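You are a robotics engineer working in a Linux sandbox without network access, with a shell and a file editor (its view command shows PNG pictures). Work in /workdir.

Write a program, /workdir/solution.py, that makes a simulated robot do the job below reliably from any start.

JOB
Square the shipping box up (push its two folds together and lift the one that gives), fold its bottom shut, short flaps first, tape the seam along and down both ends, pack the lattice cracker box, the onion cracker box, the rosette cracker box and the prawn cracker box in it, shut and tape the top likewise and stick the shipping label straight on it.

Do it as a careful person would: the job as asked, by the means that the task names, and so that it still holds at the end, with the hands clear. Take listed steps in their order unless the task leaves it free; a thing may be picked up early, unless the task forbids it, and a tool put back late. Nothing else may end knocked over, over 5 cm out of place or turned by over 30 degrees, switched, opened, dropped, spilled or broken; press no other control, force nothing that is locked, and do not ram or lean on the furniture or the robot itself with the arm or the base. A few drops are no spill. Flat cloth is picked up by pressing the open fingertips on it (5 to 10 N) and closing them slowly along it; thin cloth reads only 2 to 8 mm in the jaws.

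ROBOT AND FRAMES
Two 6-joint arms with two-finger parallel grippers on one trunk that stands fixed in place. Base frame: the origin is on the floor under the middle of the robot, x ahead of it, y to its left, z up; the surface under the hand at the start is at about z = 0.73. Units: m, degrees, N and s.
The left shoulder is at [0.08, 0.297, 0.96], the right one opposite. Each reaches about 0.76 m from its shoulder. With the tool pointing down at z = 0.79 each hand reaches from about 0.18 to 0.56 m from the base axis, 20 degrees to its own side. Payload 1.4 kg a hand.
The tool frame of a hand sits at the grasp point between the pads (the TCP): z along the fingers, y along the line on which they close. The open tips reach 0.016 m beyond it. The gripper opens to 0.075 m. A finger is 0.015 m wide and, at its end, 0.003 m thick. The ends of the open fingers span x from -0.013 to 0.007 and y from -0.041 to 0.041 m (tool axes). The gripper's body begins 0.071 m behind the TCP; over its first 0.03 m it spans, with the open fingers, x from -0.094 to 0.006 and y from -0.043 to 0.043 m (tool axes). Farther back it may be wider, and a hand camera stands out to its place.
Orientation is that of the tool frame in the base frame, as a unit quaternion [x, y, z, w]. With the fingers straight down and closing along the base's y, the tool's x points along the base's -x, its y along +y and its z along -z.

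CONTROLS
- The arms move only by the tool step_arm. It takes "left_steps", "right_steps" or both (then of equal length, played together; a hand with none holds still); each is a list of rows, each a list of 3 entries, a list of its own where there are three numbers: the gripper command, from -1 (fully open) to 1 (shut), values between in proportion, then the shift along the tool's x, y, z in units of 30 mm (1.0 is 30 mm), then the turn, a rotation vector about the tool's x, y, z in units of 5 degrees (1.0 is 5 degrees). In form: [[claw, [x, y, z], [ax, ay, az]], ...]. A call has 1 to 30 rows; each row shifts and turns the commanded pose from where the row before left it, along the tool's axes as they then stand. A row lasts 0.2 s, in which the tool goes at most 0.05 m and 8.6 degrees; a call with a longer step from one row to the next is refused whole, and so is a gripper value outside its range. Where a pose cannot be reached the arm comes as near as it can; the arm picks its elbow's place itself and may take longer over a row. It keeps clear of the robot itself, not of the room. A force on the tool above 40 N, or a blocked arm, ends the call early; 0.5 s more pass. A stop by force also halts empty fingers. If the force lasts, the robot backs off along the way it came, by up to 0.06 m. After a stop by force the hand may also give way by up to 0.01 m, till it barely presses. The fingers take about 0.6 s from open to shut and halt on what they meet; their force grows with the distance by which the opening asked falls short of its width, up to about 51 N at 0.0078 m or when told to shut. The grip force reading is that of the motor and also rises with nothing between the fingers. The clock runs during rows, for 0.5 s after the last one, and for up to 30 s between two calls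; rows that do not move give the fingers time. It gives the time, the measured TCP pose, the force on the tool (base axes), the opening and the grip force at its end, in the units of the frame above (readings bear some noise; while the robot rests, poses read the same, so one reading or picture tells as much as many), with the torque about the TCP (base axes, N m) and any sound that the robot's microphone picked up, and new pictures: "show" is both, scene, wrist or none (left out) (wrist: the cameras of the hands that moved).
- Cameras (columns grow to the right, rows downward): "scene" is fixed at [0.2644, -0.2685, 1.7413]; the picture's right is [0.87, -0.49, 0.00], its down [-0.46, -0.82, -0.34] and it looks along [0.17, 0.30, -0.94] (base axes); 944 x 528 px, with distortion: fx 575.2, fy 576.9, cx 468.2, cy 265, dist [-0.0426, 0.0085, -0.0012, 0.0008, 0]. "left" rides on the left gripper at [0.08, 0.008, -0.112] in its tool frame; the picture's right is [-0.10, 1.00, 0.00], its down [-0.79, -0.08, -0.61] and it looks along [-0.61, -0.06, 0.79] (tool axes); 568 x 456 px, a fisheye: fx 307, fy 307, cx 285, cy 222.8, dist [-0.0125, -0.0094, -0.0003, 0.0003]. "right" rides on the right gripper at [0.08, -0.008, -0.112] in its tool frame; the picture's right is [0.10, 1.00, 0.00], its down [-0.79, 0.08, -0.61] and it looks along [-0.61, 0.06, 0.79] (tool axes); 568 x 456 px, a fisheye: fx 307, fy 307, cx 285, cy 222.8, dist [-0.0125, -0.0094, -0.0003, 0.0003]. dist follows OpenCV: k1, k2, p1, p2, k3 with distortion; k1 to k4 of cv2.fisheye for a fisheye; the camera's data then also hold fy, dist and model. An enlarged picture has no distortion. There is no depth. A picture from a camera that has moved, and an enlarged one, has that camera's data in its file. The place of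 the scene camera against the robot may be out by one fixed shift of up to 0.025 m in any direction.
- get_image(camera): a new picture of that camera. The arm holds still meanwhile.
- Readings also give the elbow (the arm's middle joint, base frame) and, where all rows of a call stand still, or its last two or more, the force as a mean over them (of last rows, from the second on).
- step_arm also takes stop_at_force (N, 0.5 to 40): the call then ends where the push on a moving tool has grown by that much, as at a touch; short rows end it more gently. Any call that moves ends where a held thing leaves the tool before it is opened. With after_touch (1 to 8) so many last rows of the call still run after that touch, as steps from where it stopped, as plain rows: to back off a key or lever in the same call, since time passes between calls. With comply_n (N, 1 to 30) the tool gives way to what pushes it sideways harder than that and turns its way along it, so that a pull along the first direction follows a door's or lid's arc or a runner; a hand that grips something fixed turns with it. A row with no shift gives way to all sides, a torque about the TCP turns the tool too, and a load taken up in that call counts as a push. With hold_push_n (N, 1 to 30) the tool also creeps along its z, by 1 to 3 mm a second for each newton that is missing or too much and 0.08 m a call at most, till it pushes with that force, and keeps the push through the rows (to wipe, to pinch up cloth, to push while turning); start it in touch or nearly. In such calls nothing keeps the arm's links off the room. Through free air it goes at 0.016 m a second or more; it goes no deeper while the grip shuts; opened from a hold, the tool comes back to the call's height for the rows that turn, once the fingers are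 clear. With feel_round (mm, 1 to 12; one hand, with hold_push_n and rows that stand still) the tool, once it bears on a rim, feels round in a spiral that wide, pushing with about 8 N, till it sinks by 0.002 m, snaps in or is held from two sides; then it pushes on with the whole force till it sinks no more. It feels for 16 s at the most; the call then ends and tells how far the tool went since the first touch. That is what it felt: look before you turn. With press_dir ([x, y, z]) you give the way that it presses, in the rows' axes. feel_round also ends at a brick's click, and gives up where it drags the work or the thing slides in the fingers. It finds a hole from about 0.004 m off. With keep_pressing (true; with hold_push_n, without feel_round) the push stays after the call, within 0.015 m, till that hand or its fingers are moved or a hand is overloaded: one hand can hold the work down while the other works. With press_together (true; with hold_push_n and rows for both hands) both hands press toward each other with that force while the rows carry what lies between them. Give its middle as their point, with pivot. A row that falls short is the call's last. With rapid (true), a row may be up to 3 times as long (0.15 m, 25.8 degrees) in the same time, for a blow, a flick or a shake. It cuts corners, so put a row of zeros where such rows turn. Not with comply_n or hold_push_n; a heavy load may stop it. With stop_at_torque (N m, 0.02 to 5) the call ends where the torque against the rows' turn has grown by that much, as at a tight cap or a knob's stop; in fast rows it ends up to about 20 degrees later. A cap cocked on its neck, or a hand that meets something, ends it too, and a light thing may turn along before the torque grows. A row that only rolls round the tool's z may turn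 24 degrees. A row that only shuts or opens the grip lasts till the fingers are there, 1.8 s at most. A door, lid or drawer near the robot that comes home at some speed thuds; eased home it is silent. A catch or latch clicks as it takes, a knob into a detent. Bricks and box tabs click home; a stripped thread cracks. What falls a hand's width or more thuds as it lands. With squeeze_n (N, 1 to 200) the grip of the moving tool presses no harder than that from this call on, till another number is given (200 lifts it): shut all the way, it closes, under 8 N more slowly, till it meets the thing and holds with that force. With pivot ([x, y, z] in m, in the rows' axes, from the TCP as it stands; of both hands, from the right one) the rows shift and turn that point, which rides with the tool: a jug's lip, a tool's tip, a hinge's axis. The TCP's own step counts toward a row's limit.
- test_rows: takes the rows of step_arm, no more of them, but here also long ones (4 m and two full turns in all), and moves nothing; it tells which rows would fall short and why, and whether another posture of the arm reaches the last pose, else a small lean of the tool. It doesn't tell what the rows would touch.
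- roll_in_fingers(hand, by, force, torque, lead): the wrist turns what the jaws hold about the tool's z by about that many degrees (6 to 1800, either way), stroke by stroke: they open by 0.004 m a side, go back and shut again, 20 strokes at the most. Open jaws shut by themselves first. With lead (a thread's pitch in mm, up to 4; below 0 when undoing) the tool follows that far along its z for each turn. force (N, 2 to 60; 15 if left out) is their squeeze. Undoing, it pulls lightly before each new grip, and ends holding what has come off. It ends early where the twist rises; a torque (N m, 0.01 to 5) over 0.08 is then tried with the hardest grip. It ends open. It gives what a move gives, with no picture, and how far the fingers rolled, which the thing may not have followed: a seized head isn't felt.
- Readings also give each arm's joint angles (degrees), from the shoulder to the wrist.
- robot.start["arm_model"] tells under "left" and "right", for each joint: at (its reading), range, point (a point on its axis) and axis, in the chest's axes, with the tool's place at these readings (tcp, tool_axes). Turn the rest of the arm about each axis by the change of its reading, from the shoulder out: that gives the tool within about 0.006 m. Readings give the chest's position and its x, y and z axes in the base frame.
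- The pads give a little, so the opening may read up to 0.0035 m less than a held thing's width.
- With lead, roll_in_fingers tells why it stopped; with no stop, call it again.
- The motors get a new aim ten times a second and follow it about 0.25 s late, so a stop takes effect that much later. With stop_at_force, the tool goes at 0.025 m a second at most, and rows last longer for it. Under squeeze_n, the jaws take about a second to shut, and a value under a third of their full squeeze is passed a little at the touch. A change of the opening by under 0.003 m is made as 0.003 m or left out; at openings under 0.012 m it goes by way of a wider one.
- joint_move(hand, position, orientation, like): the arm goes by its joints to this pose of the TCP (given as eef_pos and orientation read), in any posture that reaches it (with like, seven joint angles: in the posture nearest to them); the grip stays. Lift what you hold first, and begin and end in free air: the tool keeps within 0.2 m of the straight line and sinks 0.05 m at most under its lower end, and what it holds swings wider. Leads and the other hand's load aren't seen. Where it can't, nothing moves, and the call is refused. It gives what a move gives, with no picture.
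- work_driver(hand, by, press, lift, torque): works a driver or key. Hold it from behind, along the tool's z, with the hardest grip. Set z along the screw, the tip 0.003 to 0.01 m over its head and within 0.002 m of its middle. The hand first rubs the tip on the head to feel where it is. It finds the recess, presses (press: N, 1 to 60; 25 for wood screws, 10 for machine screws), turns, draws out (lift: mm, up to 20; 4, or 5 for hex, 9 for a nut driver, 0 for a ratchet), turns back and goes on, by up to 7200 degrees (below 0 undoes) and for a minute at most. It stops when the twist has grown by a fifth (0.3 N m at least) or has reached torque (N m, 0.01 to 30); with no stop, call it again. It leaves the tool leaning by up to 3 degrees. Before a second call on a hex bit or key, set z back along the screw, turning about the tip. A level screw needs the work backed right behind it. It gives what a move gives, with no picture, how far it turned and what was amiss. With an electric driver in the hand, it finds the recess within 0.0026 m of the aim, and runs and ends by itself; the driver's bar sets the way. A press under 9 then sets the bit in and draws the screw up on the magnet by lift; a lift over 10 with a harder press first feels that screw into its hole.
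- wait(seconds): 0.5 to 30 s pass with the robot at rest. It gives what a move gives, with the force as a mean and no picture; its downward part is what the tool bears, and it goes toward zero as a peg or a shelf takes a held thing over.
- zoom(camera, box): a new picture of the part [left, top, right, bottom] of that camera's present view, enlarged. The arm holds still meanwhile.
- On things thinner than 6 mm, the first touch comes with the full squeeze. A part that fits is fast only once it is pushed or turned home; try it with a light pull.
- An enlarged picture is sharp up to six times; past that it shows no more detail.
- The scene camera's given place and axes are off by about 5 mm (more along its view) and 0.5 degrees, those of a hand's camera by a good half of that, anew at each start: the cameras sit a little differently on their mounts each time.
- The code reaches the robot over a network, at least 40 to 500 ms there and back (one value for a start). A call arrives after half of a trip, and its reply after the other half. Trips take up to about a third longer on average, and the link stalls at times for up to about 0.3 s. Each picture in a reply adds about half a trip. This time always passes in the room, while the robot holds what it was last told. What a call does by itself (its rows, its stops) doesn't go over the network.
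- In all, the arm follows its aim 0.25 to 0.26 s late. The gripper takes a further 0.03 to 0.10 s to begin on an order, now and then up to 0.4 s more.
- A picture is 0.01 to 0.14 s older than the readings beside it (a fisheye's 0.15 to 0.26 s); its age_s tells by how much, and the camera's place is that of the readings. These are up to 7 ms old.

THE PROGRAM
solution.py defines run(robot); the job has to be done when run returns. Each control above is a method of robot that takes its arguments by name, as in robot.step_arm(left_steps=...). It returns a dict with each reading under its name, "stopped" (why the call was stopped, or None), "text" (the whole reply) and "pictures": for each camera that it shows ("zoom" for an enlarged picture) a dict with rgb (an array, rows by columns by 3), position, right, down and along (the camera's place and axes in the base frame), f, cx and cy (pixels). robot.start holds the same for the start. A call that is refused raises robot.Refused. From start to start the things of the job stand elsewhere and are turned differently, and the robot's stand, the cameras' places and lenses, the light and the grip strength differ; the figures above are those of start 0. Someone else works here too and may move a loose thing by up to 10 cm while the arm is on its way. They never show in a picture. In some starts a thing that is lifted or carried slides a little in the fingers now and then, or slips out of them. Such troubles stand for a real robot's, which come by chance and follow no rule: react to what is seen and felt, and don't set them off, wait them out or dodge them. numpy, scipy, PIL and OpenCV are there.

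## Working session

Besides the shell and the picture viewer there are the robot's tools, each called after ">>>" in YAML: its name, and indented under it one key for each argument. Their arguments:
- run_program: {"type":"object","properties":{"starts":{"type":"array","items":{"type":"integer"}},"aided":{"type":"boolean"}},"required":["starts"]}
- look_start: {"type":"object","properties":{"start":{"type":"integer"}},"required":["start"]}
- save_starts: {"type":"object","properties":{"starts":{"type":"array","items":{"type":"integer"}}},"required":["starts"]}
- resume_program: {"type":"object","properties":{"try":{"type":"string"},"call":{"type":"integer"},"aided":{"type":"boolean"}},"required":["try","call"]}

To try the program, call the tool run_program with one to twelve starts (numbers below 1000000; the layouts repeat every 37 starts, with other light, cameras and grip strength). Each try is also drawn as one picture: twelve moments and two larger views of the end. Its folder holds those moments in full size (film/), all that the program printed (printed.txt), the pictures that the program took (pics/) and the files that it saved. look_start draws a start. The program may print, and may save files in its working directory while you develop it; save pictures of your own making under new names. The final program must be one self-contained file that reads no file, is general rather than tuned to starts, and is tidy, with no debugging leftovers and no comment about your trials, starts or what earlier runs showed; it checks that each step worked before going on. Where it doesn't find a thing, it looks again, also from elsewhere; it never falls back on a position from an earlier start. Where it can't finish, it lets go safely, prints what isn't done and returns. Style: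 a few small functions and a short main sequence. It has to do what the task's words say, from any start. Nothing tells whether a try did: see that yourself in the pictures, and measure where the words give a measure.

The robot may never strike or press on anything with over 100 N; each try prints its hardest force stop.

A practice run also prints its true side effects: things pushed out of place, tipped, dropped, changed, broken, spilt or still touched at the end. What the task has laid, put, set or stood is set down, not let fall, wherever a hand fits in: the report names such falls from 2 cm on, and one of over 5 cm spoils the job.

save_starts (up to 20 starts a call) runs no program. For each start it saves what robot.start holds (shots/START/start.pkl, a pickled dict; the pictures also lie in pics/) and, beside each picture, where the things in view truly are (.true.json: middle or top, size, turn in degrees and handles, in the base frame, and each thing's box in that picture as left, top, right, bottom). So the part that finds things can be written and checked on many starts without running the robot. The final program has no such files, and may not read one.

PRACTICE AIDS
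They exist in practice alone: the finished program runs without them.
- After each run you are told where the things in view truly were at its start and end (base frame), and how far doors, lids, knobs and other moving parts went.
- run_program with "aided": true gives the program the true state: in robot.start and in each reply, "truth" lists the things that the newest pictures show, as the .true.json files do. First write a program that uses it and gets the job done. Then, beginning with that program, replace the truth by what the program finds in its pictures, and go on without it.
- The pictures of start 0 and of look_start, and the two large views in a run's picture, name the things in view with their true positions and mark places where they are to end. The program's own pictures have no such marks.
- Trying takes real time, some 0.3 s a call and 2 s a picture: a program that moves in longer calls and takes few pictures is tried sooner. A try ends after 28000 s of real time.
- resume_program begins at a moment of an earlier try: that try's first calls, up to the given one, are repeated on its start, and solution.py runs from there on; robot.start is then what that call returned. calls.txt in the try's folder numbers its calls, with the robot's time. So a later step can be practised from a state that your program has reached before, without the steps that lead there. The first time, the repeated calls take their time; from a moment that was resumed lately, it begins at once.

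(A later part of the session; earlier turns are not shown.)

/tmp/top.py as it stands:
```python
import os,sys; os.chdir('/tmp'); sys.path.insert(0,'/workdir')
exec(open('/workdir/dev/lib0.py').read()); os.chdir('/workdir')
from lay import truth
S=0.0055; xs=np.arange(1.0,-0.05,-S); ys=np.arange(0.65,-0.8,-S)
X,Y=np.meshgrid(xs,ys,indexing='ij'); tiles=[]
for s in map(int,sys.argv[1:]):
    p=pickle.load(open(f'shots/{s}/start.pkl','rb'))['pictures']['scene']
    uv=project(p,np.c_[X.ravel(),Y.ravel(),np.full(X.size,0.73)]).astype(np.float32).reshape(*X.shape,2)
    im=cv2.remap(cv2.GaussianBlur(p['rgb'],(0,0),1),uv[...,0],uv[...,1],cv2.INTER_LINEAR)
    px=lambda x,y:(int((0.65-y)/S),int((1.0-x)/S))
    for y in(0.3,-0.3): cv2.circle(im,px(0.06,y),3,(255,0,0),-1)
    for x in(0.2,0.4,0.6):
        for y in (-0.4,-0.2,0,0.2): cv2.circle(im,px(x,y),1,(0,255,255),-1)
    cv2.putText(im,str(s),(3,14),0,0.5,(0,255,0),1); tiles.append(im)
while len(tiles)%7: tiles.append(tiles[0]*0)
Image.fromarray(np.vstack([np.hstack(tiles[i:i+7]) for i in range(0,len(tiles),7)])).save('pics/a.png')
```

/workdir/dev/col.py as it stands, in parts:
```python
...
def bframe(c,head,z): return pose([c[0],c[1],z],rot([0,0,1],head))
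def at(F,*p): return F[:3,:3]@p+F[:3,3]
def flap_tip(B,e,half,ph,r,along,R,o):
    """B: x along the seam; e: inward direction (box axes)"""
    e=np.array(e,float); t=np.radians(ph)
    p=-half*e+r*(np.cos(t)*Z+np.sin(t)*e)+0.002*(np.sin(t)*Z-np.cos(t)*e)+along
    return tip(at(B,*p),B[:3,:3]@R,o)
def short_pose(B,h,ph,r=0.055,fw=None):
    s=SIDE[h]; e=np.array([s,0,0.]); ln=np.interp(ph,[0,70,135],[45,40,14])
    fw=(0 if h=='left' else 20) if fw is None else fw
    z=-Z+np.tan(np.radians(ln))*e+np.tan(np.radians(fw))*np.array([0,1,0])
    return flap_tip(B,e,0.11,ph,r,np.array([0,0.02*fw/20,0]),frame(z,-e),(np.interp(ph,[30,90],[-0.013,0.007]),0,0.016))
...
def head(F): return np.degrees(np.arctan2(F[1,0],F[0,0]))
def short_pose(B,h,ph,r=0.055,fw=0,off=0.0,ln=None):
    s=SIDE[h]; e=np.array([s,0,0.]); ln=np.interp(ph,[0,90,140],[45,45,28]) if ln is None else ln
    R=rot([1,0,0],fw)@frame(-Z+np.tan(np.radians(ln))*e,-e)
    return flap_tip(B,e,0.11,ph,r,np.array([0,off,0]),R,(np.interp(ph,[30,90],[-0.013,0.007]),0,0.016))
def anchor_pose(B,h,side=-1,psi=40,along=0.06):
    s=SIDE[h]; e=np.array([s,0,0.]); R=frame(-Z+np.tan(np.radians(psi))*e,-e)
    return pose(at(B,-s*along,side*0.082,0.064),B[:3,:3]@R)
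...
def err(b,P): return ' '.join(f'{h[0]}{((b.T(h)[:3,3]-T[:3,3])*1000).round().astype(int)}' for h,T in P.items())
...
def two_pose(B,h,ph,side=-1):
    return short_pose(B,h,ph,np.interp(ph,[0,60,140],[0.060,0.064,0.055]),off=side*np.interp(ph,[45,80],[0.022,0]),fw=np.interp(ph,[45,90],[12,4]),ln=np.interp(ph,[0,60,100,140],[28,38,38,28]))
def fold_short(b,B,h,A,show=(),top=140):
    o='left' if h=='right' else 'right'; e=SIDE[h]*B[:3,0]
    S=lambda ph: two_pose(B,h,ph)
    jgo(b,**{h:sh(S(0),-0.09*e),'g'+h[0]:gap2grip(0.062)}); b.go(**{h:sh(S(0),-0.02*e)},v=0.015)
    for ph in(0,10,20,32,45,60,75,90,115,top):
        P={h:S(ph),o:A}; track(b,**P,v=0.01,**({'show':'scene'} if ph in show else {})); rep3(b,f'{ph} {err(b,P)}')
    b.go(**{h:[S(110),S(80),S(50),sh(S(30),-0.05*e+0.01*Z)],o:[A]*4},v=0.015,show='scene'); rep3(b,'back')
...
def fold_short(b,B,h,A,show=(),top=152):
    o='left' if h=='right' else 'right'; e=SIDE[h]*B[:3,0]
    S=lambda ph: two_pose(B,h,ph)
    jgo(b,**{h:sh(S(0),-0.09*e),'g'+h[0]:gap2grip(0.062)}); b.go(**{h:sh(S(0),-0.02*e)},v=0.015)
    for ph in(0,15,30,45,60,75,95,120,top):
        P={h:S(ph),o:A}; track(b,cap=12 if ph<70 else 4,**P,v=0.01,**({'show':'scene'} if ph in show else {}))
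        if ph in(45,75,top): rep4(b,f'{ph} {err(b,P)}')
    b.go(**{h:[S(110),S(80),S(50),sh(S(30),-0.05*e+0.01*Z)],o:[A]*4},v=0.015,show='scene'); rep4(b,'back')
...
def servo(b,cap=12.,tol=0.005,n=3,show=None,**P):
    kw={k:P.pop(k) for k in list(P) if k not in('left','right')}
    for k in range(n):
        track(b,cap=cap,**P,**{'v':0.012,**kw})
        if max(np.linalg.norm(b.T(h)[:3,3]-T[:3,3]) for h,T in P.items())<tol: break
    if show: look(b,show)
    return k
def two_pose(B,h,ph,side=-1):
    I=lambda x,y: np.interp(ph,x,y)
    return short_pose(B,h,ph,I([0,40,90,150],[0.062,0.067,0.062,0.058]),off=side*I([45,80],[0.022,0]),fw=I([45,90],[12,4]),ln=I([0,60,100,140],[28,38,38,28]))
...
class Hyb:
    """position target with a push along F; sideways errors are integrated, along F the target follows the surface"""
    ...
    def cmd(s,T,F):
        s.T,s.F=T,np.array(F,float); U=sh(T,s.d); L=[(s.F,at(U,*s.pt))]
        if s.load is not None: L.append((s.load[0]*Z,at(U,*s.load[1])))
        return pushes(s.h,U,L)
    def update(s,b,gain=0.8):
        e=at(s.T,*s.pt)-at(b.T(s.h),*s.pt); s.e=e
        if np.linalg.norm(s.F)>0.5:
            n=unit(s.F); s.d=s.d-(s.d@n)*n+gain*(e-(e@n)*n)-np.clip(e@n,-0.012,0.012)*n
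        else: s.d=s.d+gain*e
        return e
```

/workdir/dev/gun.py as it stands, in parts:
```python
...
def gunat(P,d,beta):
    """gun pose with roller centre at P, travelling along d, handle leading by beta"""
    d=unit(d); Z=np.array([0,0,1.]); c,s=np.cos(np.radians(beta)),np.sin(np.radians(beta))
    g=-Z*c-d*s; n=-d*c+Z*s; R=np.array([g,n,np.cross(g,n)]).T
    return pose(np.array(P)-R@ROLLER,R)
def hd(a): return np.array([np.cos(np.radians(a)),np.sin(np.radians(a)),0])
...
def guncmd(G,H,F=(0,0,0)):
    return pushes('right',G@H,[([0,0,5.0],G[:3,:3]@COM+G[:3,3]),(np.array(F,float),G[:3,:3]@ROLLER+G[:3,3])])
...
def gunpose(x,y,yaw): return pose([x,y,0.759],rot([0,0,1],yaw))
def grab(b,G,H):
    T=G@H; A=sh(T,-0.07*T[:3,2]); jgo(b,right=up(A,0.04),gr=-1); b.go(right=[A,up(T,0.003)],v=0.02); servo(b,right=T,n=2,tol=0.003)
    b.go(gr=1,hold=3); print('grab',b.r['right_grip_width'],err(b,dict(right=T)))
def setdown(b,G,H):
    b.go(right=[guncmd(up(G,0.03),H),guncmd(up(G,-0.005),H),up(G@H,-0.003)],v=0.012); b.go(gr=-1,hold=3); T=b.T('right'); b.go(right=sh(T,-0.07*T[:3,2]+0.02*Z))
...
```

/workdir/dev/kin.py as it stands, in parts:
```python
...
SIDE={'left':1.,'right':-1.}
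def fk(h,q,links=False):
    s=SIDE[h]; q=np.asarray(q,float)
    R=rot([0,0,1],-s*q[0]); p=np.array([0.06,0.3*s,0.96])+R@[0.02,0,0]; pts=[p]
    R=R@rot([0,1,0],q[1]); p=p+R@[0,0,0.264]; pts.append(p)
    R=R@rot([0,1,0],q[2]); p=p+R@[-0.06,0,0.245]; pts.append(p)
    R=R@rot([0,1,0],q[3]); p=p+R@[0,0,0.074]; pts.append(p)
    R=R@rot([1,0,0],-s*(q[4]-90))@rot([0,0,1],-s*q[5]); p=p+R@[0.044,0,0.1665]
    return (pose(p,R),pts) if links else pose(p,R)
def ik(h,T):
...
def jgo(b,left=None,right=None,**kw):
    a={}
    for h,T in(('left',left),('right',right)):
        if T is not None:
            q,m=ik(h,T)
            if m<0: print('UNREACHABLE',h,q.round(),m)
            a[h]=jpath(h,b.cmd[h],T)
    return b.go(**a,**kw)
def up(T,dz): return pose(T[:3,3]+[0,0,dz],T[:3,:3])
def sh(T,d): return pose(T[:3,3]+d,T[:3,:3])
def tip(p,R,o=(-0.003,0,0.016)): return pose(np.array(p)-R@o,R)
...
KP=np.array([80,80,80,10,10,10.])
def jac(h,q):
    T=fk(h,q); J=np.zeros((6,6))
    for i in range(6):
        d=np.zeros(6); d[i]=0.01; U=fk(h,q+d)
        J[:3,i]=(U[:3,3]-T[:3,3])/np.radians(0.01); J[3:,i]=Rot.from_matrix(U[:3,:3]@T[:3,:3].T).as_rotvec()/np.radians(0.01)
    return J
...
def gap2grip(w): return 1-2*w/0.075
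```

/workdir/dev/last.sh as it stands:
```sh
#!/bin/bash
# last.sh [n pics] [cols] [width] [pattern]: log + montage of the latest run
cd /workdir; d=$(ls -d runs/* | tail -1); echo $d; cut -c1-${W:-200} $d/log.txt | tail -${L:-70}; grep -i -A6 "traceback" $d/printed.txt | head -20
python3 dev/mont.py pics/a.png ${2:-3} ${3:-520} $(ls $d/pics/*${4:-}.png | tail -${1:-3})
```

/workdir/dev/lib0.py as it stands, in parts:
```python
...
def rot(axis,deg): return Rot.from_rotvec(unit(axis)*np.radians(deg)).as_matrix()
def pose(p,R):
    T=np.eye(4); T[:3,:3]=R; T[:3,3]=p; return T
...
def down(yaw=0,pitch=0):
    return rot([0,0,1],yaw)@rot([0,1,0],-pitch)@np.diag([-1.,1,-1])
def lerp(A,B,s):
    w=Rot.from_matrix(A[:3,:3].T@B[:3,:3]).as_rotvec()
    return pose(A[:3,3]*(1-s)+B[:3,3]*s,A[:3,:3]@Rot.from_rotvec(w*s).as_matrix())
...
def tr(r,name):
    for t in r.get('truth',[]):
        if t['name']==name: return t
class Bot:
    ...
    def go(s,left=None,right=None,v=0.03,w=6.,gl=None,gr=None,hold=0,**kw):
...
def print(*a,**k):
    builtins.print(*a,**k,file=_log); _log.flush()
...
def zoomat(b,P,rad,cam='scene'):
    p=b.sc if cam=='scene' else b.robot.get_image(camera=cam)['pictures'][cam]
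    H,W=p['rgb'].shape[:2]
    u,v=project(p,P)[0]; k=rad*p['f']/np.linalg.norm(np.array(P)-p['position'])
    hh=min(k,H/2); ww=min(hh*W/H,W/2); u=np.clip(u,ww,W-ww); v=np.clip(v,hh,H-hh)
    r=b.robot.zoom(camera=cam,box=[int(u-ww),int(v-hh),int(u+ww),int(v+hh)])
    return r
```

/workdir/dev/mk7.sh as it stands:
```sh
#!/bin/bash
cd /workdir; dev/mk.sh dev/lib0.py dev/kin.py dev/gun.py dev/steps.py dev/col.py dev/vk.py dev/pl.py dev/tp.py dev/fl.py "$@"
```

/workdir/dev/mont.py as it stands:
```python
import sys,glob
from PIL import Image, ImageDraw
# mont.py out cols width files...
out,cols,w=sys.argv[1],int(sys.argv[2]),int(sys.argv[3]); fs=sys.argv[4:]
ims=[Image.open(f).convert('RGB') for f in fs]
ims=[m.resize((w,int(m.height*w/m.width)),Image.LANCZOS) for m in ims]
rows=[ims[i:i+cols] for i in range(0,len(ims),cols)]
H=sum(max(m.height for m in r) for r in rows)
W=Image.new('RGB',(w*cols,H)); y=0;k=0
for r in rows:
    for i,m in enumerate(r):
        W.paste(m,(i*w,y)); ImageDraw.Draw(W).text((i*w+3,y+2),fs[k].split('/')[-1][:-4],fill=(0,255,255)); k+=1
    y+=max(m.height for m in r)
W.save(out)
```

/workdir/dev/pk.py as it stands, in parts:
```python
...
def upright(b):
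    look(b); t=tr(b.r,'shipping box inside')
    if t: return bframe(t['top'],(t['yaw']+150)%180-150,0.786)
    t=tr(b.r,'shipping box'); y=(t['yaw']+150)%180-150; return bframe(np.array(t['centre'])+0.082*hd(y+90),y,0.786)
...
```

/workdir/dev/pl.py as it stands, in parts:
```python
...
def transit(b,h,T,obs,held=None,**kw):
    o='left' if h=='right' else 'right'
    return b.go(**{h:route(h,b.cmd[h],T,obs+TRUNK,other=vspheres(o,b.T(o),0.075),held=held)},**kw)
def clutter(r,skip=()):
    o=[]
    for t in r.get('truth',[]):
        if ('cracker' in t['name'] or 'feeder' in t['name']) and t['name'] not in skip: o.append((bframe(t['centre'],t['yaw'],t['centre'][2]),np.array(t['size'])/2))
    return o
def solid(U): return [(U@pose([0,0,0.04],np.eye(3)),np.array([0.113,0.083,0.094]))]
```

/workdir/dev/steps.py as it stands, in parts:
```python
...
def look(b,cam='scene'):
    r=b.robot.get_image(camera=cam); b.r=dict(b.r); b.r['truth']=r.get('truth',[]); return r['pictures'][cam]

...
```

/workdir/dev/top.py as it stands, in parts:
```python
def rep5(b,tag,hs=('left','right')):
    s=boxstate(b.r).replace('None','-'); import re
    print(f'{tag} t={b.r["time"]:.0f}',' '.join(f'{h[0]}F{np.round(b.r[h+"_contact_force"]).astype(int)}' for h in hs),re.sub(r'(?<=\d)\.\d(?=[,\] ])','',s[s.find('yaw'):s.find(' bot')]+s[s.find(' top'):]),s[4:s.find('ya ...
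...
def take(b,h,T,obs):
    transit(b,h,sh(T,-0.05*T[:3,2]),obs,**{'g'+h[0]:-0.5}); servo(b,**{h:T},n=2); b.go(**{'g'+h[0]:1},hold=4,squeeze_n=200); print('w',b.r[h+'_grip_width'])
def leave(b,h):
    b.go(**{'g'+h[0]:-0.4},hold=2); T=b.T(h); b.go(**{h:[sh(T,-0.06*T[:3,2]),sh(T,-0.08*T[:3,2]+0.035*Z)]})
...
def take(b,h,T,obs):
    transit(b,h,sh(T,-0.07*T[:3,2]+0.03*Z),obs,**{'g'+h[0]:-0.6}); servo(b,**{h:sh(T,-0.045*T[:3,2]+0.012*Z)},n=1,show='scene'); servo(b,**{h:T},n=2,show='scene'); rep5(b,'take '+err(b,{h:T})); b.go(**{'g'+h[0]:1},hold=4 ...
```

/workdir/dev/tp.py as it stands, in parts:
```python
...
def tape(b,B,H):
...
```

```bash
cd /workdir; cat >> dev/top.py <<'E'
def swing(B,ph): return B@pose([0,0.082,0.004],rot([1,0,0],ph))@pose([-0.08,0,0.06],down(0,58))
def fold_top(b,U,to):
    B=up(U,0.047); take(b,'right',anchor_pose(B,'right',along=0.07),solid(U)); B=up(to,0.047); A=anchor_pose(B,'right',along=0.07)
    b.go(right=up(A,0.005),v=0.015); servo(b,right=A,n=2); U=upright(b); B=up(U,0.047); A=b.T('right'); print(U[:3,3],head(U))
    transit(b,'left',sh(two_pose(B,'left',0),-0.06*B[:3,0]),solid(U)+clutter(b.r)); fold_short(b,B,'left',A,top=166)
    U=upright(b); B=up(U,0.047); A=swing(B,0); take(b,'left',A,solid(U)); leave(b,'right'); e=-B[:3,0]
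    S=lambda ph: short_pose(B,'right',ph,np.interp(ph,[0,40,60,95],[0.062,0.067,0.065,0.054]),off=np.interp(ph,[45,80],[0,-0.02]),fw=0,ln=np.interp(ph,[0,60,90],[30,40,48]))
    transit(b,'right',sh(S(0),-0.04*e),solid(U),gr=1)
    for ph in(0,15,30,45,60,80,97):
        P=dict(right=S(ph),left=A); servo(b,cap=12,n=2,**P,show='scene' if ph in(45,97) else None)
    rep5(b,f'{ph} {err(b,P)}')
    for ph in(20,40,60):
        P=dict(right=S(97),left=swing(B,ph)); servo(b,cap=12,n=2,**P)
    b.go(right=[S(80),S(50),sh(S(30),-0.05*e+0.01*Z)],v=0.015,show='scene'); rep5(b,'captured'); return B
def close_long(b,B,to,frame_of):
    transit(b,'right',pose([0.3,-0.36,0.98],down(20,30)),solid(up(B,-0.047)))
    for s in(0.33,0.67,1): servo(b,left=swing(lerp(B,to,s),58),n=2)
    B=frame_of(b); rep5(b,f'turned {B[:3,3]} {head(B)}'); a,c=B[:3,0],B[:3,1]; I=np.interp; A=b.T('left'); B1=A@np.linalg.inv(swing(np.eye(4),58))
    N=lambda ph: flap_tip(B,[0,1,0],0.082,ph,I(ph,[0,45,90],[0.062,0.065,0.055]),np.array([I(ph,[50,85],[0,0.04]),0,0.004]),down(90,I(ph,[0,60],[22,40])),(I(ph,[30,90],[-0.013,0.007]),0,0.016))
    transit(b,'right',sh(N(0),-0.035*c),solid(up(B,-0.047)),gr=gap2grip(0.06))
    for n,f in((0,58),(15,58),(30,58),(42,45),(56,28),(72,28),(88,28)):
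        P=dict(right=N(n),left=swing(B1,f)); servo(b,cap=12,n=2,**P,show='scene' if n in(30,56,88) else None)
        if n in(30,56,88): rep5(b,f'near {n} {err(b,P)}')
    R=Hyb('right',(0.007,0,0.016)); b.go(right=R.cmd(N(90),-11*Z)); R.update(b); b.go(right=R.cmd(N(90),-11*Z)); leave(b,'left'); B=frame_of(b); rep5(b,'pinned')
    def K(ph,w):
        t=np.radians(ph); r=I(ph,[30,90],[0.064,0.06]); return tip(at(B,-0.055,0.082-r*np.sin(t)-w/2,0.006+r*np.cos(t)),B[:3,:3]@down(0,45),(0.003,0,0.016))
    transit(b,'left',up(K(15,0.06),0.045),solid(up(B,-0.047)),gl=gap2grip(0.06))
    for ph,w in((15,0.06),(32,0.06),(48,0.05),(64,0.044),(80,0.044)):
        P=dict(left=K(ph,w)); servo(b,cap=8,n=2,**P,gl=gap2grip(w),show='scene' if ph in(48,80) else None)
        if ph in(48,80): rep5(b,f'far {ph} {err(b,P)}')
    L=Hyb('left',(0.007,0,0.016))
    for k in range(2): b.go(left=L.cmd(K(88,0.044),-12*Z)); L.update(b,0.5)
    T=b.T('right'); b.go(right=[T,up(T,0.03),sh(T,0.07*Z-0.06*c)],v=0.02,show='scene'); rep5(b,f'held {L.e}')
    assert all((tr(b.r,f'shipping box {n} top flap') or dict(now=90))['now']>70 for n in('front','back'))
E
cat > dev/e37.py <<'E'
H2=pose([0.04,0,-0.004],down(180,-10))
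def topframe(b):
    look(b); t=tr(b.r,'shipping box')
    if not t: return up(upright(b),0.047)
    y=(t['yaw']+120)%180-120; return bframe(np.array(t['centre'])+0.082*hd(y+90),y,0.833)
def run(robot):
    b=Bot(robot,'070_start25'); leave(b,'right'); U=upright(b); transit(b,'left',pose([0.3,0.25,1.0],down(-20,40)),solid(U))
    B=fold_top(b,U,bframe((0.45,-0.08),-83,0.786)); close_long(b,B,bframe((0.47,-0.12),-40,0.833),topframe)
    G2=gunpose(0.44,-0.54,45); jgo(b,right=pose([0.3,-0.4,0.98],down(20,30))); grab(b,G2,H2); b.go(right=guncmd(up(G2,0.15),H2),v=0.012)
    B=topframe(b); rep5(b,'tape'); tape(b,B,H2)
    jgo(b,left=pose([0.33,0.15,0.95],down(-45,45)),right=guncmd(gunat(at(B,0.1,-0.1,0.08),-B[:3,0],0),H2),w=4); jgo(b,right=guncmd(up(G2,0.15),H2),w=4); setdown(b,G2,H2); zoomat(b,at(B,0,0,0),0.15)
    zoomat(b,[0.665,0.283,0.805],0.09)
E
dev/mk7.sh dev/pk.py dev/top.py dev/e37.py
```

```text
(no output)
```

>>> resume_program:
  try: "070_start25"
  call: 236
  aided: true

```text
start 25: the program crashed; ended at 618 s after 109 calls; force stops 0; side effects: order carton back top is still touched; picture: runs/079_start25/film.png
truly, at the start (base frame, m): shipping box middle [0.487, -0.078, 0.732], turned -96.0 degrees; lattice cracker box middle [0.438, 0.198, 0.749], turned -59.0 degrees; shipping box inside top [0.443, -0.074, 0.813], turned -96.0 degrees; onion cracker box middle [0.428, 0.38, 0.749], turned -116.0 degrees; rosette cracker box middle [0.608, 0.143, 0.749], turned 148.0 degrees; prawn cracker box middle [0.547, 0.274, 0.749], turned -74.0 degrees; shipping label middle [0.665, 0.283, 0.805], turned -54.0 degrees; shipping box left bottom flap middle [0.403, -0.04, 0.738], turned to 0.0 degrees (shut 90.0, open 0.0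); shipping box front bottom flap middle [0.396, -0.069, 0.732], turned to 0.0 degrees (shut 90.0, open 0.0); shipping box back bottom flap middle [0.381, -0.229, 0.741], turned to 0.0 degrees (shut 90.0, open 0.0); shipping box left wall middle [0.49, -0.048, 0.738], turned to 2.0 degrees (shut 90.0, open 0.0); shipping box back wall middle [0.472, -0.238, 0.741], turned to 178.0 degrees (shut 90.0, open 0.0); label feeder middle [0.686, 0.298, 0.767], turned -54.0 degrees; shipping box left top flap middle [0.577, -0.057, 0.738], turned to 0.0 degrees (shut 90.0, open 0.0); shipping box front top flap middle [0.578, -0.087, 0.732], turned to 0.0 degrees (shut 90.0, open 0.0); shipping box back top flap middle [0.562, -0.247, 0.741], turned to 0.0 degrees (shut 90.0, open 0.0)
truly, at the end (base frame, m): shipping box middle [0.475, -0.13, 0.783], turned 156.0 degrees; lattice cracker box middle [0.438, 0.198, 0.749], turned -59.0 degrees; onion cracker box middle [0.428, 0.38, 0.749], turned -116.0 degrees; rosette cracker box middle [0.612, 0.147, 0.749], turned 149.0 degrees; prawn cracker box middle [0.547, 0.274, 0.749], turned -74.0 degrees; shipping label middle [0.665, 0.283, 0.805], turned -54.0 degrees; shipping box right top flap middle [0.441, -0.023, 0.828], turned to 91.5 degrees (shut 90.0, open 0.0); shipping box back top flap middle [0.52, -0.015, 0.833], turned to 90.3 degrees (shut 90.0, open 0.0); shipping box right wall middle [0.404, -0.008, 0.783], turned to 88.0 degrees (shut 90.0, open 0.0); shipping box front top flap middle [0.475, -0.128, 0.874], turned to 1.4 degrees (shut 90.0, open 0.0); shipping box back wall middle [0.537, 0.022, 0.782], turned to 92.0 degrees (shut 90.0, open 0.0); shipping box left top flap middle [0.57, -0.084,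 0.829], turned to 90.0 degrees (shut 90.0, open 0.0); shipping box front bottom flap middle [0.491, -0.093, 0.732], turned to 89.8 degrees (shut 90.0, open 0.0); shipping box left bottom flap middle [0.57, -0.084, 0.736], turned to 89.7 degrees (shut 90.0, open 0.0); shipping box left wall middle [0.608, -0.1, 0.783], turned to 88.0 degrees (shut 90.0, open 0.0); red tape gun middle [0.491, -0.47, 0.759], turned 46.0 degrees
truly, parts that move: shipping box left bottom flap turns from 90 (shut) to 0 (open) degrees: 0 at the start, 0 to 89.9 on the way, 89.7 at the end; shipping box front bottom flap turns from 90 (shut) to 0 (open) degrees: 0 at the start, 0 to 90.2 on the way, 89.8 at the end; shipping box back bottom flap turns from 90 (shut) to 0 (open) degrees: 0 at the start, 0 to 89.7 on the way, 89.7 at the end; shipping box left wall turns from 90 (shut) to 0 (open) degrees: 2 at the start, 2 to 88 on the way, 88 at the end; shipping box back wall turns from 90 (shut) to 0 (open) degrees: 178 at the start, 92 to 178 on the way, 92 at the end; shipping box left top flap turns from 90 (shut) to 0 (open) degrees: 0 at the start, -0.8 to 98.7 on the way, 90 at the end; shipping box front top flap turns from 90 (shut) to 0 (open) degrees: 0 at the start, -4.4 to 13.5 on the way, 1.4 at the end; shipping box back top flap turns from 90 (shut) to 0 (open) degrees: 0 at the start, -3.5 to 90.3 on the way, 90.3 at the end
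Traceback (most recent call last):
  File "solution.py", line 834, in run
    B=fold_top(b,U,bframe((0.45,-0.08),-83,0.786)); close_long(b,B,bframe((0.47,-0.12),-40,0.833),topframe)
                                                    ~~~~~~~~~~^^^^^^^^^^^^^^^^^^^^^^^^^^^^^^^^^^^^^^^^^^^^^
  File "solution.py", line 826, in close_long
    assert all((tr(b.r,f'shipping box {n} top flap') or dict(now=90))['now']>70 for n in('front','back'))
           ~~~^^^^^^^^^^^^^^^^^^^^^^^^^^^^^^^^^^^^^^^^^^^^^^^^^^^^^^^^^^^^^^^^^^^^^^^^^^^^^^^^^^^^^^^^^^^
AssertionError
```

```bash
cd /workdir; L=100 W=1500 dev/last.sh 2 2 780 | sed 's/tilt .. //' | tail -n +7
```

```text
97 r[-8  2 -1] l[-2 -3  0] t=538 lF[-2  1 -2] rF[0 0 4] yaw 97 wall 87 top [91, 91, -1, -3] [0.369, -0.089, 0.783]  
captured t=550 lF[0 0 4] rF[-2  0 -1] yaw 96 wall 87 top [86, 91, -3, 57] [0.369, -0.085, 0.782]  
turned [ 0.4787 -0.1132  0.833 ] -40.0 t=563 lF[-2  3  4] rF[0 0 0] yaw 140 wall 87 top [86, 91, -4, 58] [0.426, -0.176, 0.782]  
near 30 r[-3 -8  6] l[ 7 16  0] t=574 lF[6 9 6] rF[ -8 -14  15] yaw 145 wall 87 top [86, 91, -3, 57] [0.445, -0.157, 0.782]  
near 56 r[ -6 -10 -16] l[ 8 20 -2] t=581 lF[4 8 0] rF[-3 -6  2] yaw 147 wall 87 top [86, 91, 6, 34] [0.451, -0.147, 0.786]  
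near 88 r[-10  -8  -8] l[11 26 -2] t=586 lF[6 7 0] rF[-6 -8  1] yaw 149 wall 87 top [86, 91, 7, 33] [0.461, -0.141, 0.784]  
pinned t=593 lF[ 0  0 -2] rF[-4 -6 14] yaw 156 wall 88 top [86, 91, 8, 32] [0.474, -0.131, 0.782]  
far 48 l[4 0 5] t=606 lF[0 3 3] rF[-4 -5 13] yaw 156 wall 88 top [85, 91, 8, 40] [0.474, -0.13, 0.782]  
far 80 l[10 -1 14] t=612 lF[0 2 5] rF[-4 -4 14] yaw 156 wall 88 top [87, 91, 8, 65] [0.474, -0.13, 0.782]  
held [-0.0004 -0.0067  0.0026] t=617 lF[-1  0 12] rF[3 0 0] yaw 156 wall 88 top [90, 91, 1, 90] [0.475, -0.13, 0.783]  
Traceback (most recent call last):
  File "solution.py", line 834, in run
    B=fold_top(b,U,bframe((0.45,-0.08),-83,0.786)); close_long(b,B,bframe((0.47,-0.12),-40,0.833),topframe)
```

View /workdir/pics/a.png

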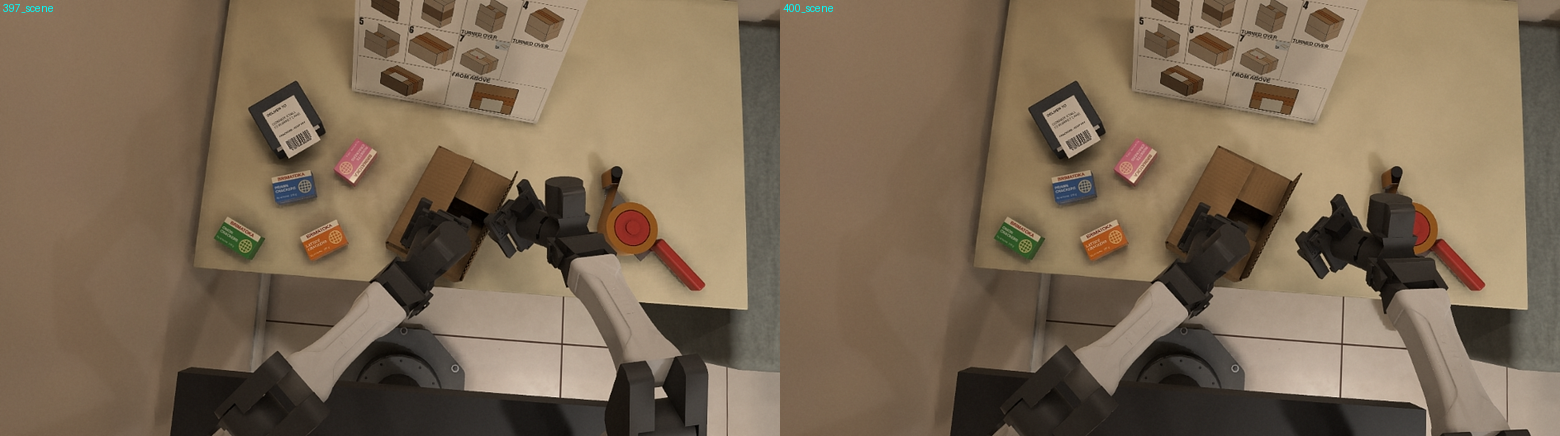

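```bash
cd /workdir
python3 - <<'E'
s=open('/workdir/dev/top.py').read()
s=s.replace("pose([-0.08,0,0.06],down(0,58))","pose([-0.092,0,0.058],down(0,74))")
s=s.replace("""        P=dict(right=N(n),left=swing(B1,f)); servo(b,cap=12,n=2,**P,show='scene' if n in(30,56,88) else None)
        if n in(30,56,88): rep5(b,f'near {n} {err(b,P)}')""","""        P=dict(right=N(n),left=swing(B1,f)); t=np.radians(n); F=5*min(1,n/15)*(np.cos(t)*c-np.sin(t)*Z)
        drive(b,P,dict(right=F,left=-F*[1,1,0]*0.8)); look(b)
        rep5(b,f'near {n} {err(b,P)}'); assert n<30 or (tr(b.r,'shipping box front top flap') or dict(now=90))['now']>n-20""")
s+='''
FF={h:np.zeros(6) for h in SIDE}
def ffq(h,T,F):
    return np.degrees(jac(h,ik(h,T)[0])[:3].T@F/KP)
def drive(b,P,F={},n=2,tol=0.005,cap=7.,v=0.012,**kw):
    for k in range(n):
        C={}
        for h,T in P.items():
            d=ik(h,b.cmd[h])[0]-ik(h,b.T(h))[0]-FF[h]; f=np.linalg.lstsq(jac(h,ik(h,T)[0])[:3].T,np.radians(d)*KP,rcond=None)[0]
            FF[h]=ffq(h,T,F.get(h,np.zeros(3))); C[h]=fk(h,ik(h,T)[0]+FF[h]+d*min(1,cap/np.linalg.norm(f)))
        b.go(**C,v=v,**kw)
        if max(np.linalg.norm(b.T(h)[:3,3]-T[:3,3]) for h,T in P.items())<tol: break
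'''
open('/workdir/dev/top.py','w').write(s)
E
dev/mk7.sh dev/pk.py dev/top.py dev/e37.py
```

```text
(no output)
```

>>> resume_program:
  try: "070_start25"
  call: 236
  aided: true

```text
start 25: the program crashed; ended at 574 s after 78 calls; force stops 0; side effects: order carton back top is still touched; order carton front top is still touched; picture: runs/080_start25/film.png
truly, at the start (base frame, m): shipping box middle [0.487, -0.078, 0.732], turned -96.0 degrees; lattice cracker box middle [0.438, 0.198, 0.749], turned -59.0 degrees; shipping box inside top [0.443, -0.074, 0.813], turned -96.0 degrees; onion cracker box middle [0.428, 0.38, 0.749], turned -116.0 degrees; rosette cracker box middle [0.608, 0.143, 0.749], turned 148.0 degrees; prawn cracker box middle [0.547, 0.274, 0.749], turned -74.0 degrees; shipping label middle [0.665, 0.283, 0.805], turned -54.0 degrees; shipping box left bottom flap middle [0.403, -0.04, 0.738], turned to 0.0 degrees (shut 90.0, open 0.0); shipping box front bottom flap middle [0.396, -0.069, 0.732], turned to 0.0 degrees (shut 90.0, open 0.0); shipping box back bottom flap middle [0.381, -0.229, 0.741], turned to 0.0 degrees (shut 90.0, open 0.0); shipping box left wall middle [0.49, -0.048, 0.738], turned to 2.0 degrees (shut 90.0, open 0.0); shipping box back wall middle [0.472, -0.238, 0.741], turned to 178.0 degrees (shut 90.0, open 0.0); label feeder middle [0.686, 0.298, 0.767], turned -54.0 degrees; shipping box left top flap middle [0.577, -0.057, 0.738], turned to 0.0 degrees (shut 90.0, open 0.0); shipping box front top flap middle [0.578, -0.087, 0.732], turned to 0.0 degrees (shut 90.0, open 0.0); shipping box back top flap middle [0.562, -0.247, 0.741], turned to 0.0 degrees (shut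 90.0, open 0.0)
truly, at the end (base frame, m): shipping box middle [0.427, -0.175, 0.785], turned 142.0 degrees; lattice cracker box middle [0.438, 0.198, 0.749], turned -59.0 degrees; shipping box inside top [0.477, -0.112, 0.739], turned 142.0 degrees; onion cracker box middle [0.428, 0.38, 0.749], turned -116.0 degrees; rosette cracker box middle [0.612, 0.147, 0.749], turned 149.0 degrees; prawn cracker box middle [0.547, 0.274, 0.749], turned -74.0 degrees; shipping label middle [0.665, 0.283, 0.805], turned -54.0 degrees; shipping box front top flap middle [0.432, -0.17, 0.875], turned to 9.0 degrees (shut 90.0, open 0.0); shipping box right top flap middle [0.42, -0.064, 0.83], turned to 91.3 degrees (shut 90.0, open 0.0); shipping box back top flap middle [0.502, -0.07, 0.854], turned to 59.6 degrees (shut 90.0, open 0.0); shipping box right wall middle [0.387, -0.04, 0.784], turned to 87.8 degrees (shut 90.0, open 0.0); shipping box back wall middle [0.523, -0.043, 0.783], turned to 92.2 degrees (shut 90.0, open 0.0); shipping box left top flap middle [0.531, -0.154, 0.833], turned to 86.7 degrees (shut 90.0, open 0.0); shipping box back bottom flap middle [0.498, -0.076, 0.732], turned to 89.3 degrees (shut 90.0, open 0.0); shipping box front bottom flap middle [0.451, -0.144, 0.733], turned to 89.9 degrees (shut 90.0, open 0.0); shipping box left wall middle [0.563, -0.179, 0.783], turned to 87.8 degrees (shut 90.0, open 0.0)
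truly, parts that move: shipping box left bottom flap turns from 90 (shut) to 0 (open) degrees: 0 at the start, 0 to 89.9 on the way, 89.7 at the end; shipping box front bottom flap turns from 90 (shut) to 0 (open) degrees: 0 at the start, 0 to 90.2 on the way, 89.9 at the end; shipping box back bottom flap turns from 90 (shut) to 0 (open) degrees: 0 at the start, 0 to 89.6 on the way, 89.3 at the end; shipping box left wall turns from 90 (shut) to 0 (open) degrees: 2 at the start, 2 to 87.8 on the way, 87.8 at the end; shipping box back wall turns from 90 (shut) to 0 (open) degrees: 178 at the start, 92.2 to 178 on the way, 92.2 at the end; shipping box left top flap turns from 90 (shut) to 0 (open) degrees: 0 at the start, -0.8 to 97.5 on the way, 86.7 at the end; shipping box front top flap turns from 90 (shut) to 0 (open) degrees: 0 at the start, -2.2 to 9.1 on the way, 9 at the end; shipping box back top flap turns from 90 (shut) to 0 (open) degrees: 0 at the start, -4.6 to 59.6 on the way, 59.6 at the end
Traceback (most recent call last):
  File "solution.py", line 847, in run
    B=fold_top(b,U,bframe((0.45,-0.08),-83,0.786)); close_long(b,B,bframe((0.47,-0.12),-40,0.833),topframe)
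                                                    ~~~~~~~~~~^^^^^^^^^^^^^^^^^^^^^^^^^^^^^^^^^^^^^^^^^^^^^
  File "solution.py", line 816, in close_long
    rep5(b,f'near {n} {err(b,P)}'); assert n<30 or (tr(b.r,'shipping box front top flap') or dict(now=90))['now']>n-20
                                           ^^^^^^^^^^^^^^^^^^^^^^^^^^^^^^^^^^^^^^^^^^^^^^^^^^^^^^^^^^^^^^^^^^^^^^^^^^^
AssertionError
```

```bash
cd /workdir; L=100 W=1500 dev/last.sh 2 2 780 | sed 's/tilt .. //' | tail -n +7
```

```text
97 r[-6  2 -1] l[-2 -3  0] t=539 lF[-4  0  0] rF[0 1 4] yaw 97 wall 87 top [90, 91, -1, -4] [0.369, -0.093, 0.783]  
captured t=551 lF[1 0 3] rF[-3  1 -1] yaw 97 wall 87 top [86, 91, -1, 57] [0.373, -0.088, 0.782]  
turned [ 0.4747 -0.1192  0.833 ] -40.0 t=562 lF[-1  1  2] rF[ 2 -1  1] yaw 140 wall 87 top [86, 91, -1, 57] [0.422, -0.182, 0.783]  
near 0 r[0 2 0] l[0 0 0] t=568 lF[-1  0  2] rF[-1 -2  0] yaw 140 wall 87 top [86, 91, 0, 57] [0.422, -0.182, 0.783]  
near 15 r[5 4 0] l[ 0  0 -1] t=571 lF[2 1 1] rF[-1 -2  1] yaw 142 wall 87 top [86, 91, 8, 58] [0.426, -0.178, 0.785]  
near 30 r[-7 -5 -6] l[ 0  2 -1] t=574 lF[2 3 2] rF[-1 -3  1] yaw 142 wall 87 top [86, 91, 9, 59] [0.427, -0.175, 0.785]  
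Traceback (most recent call last):
  File "solution.py", line 847, in run
    B=fold_top(b,U,bframe((0.45,-0.08),-83,0.786)); close_long(b,B,bframe((0.47,-0.12),-40,0.833),topframe)
```

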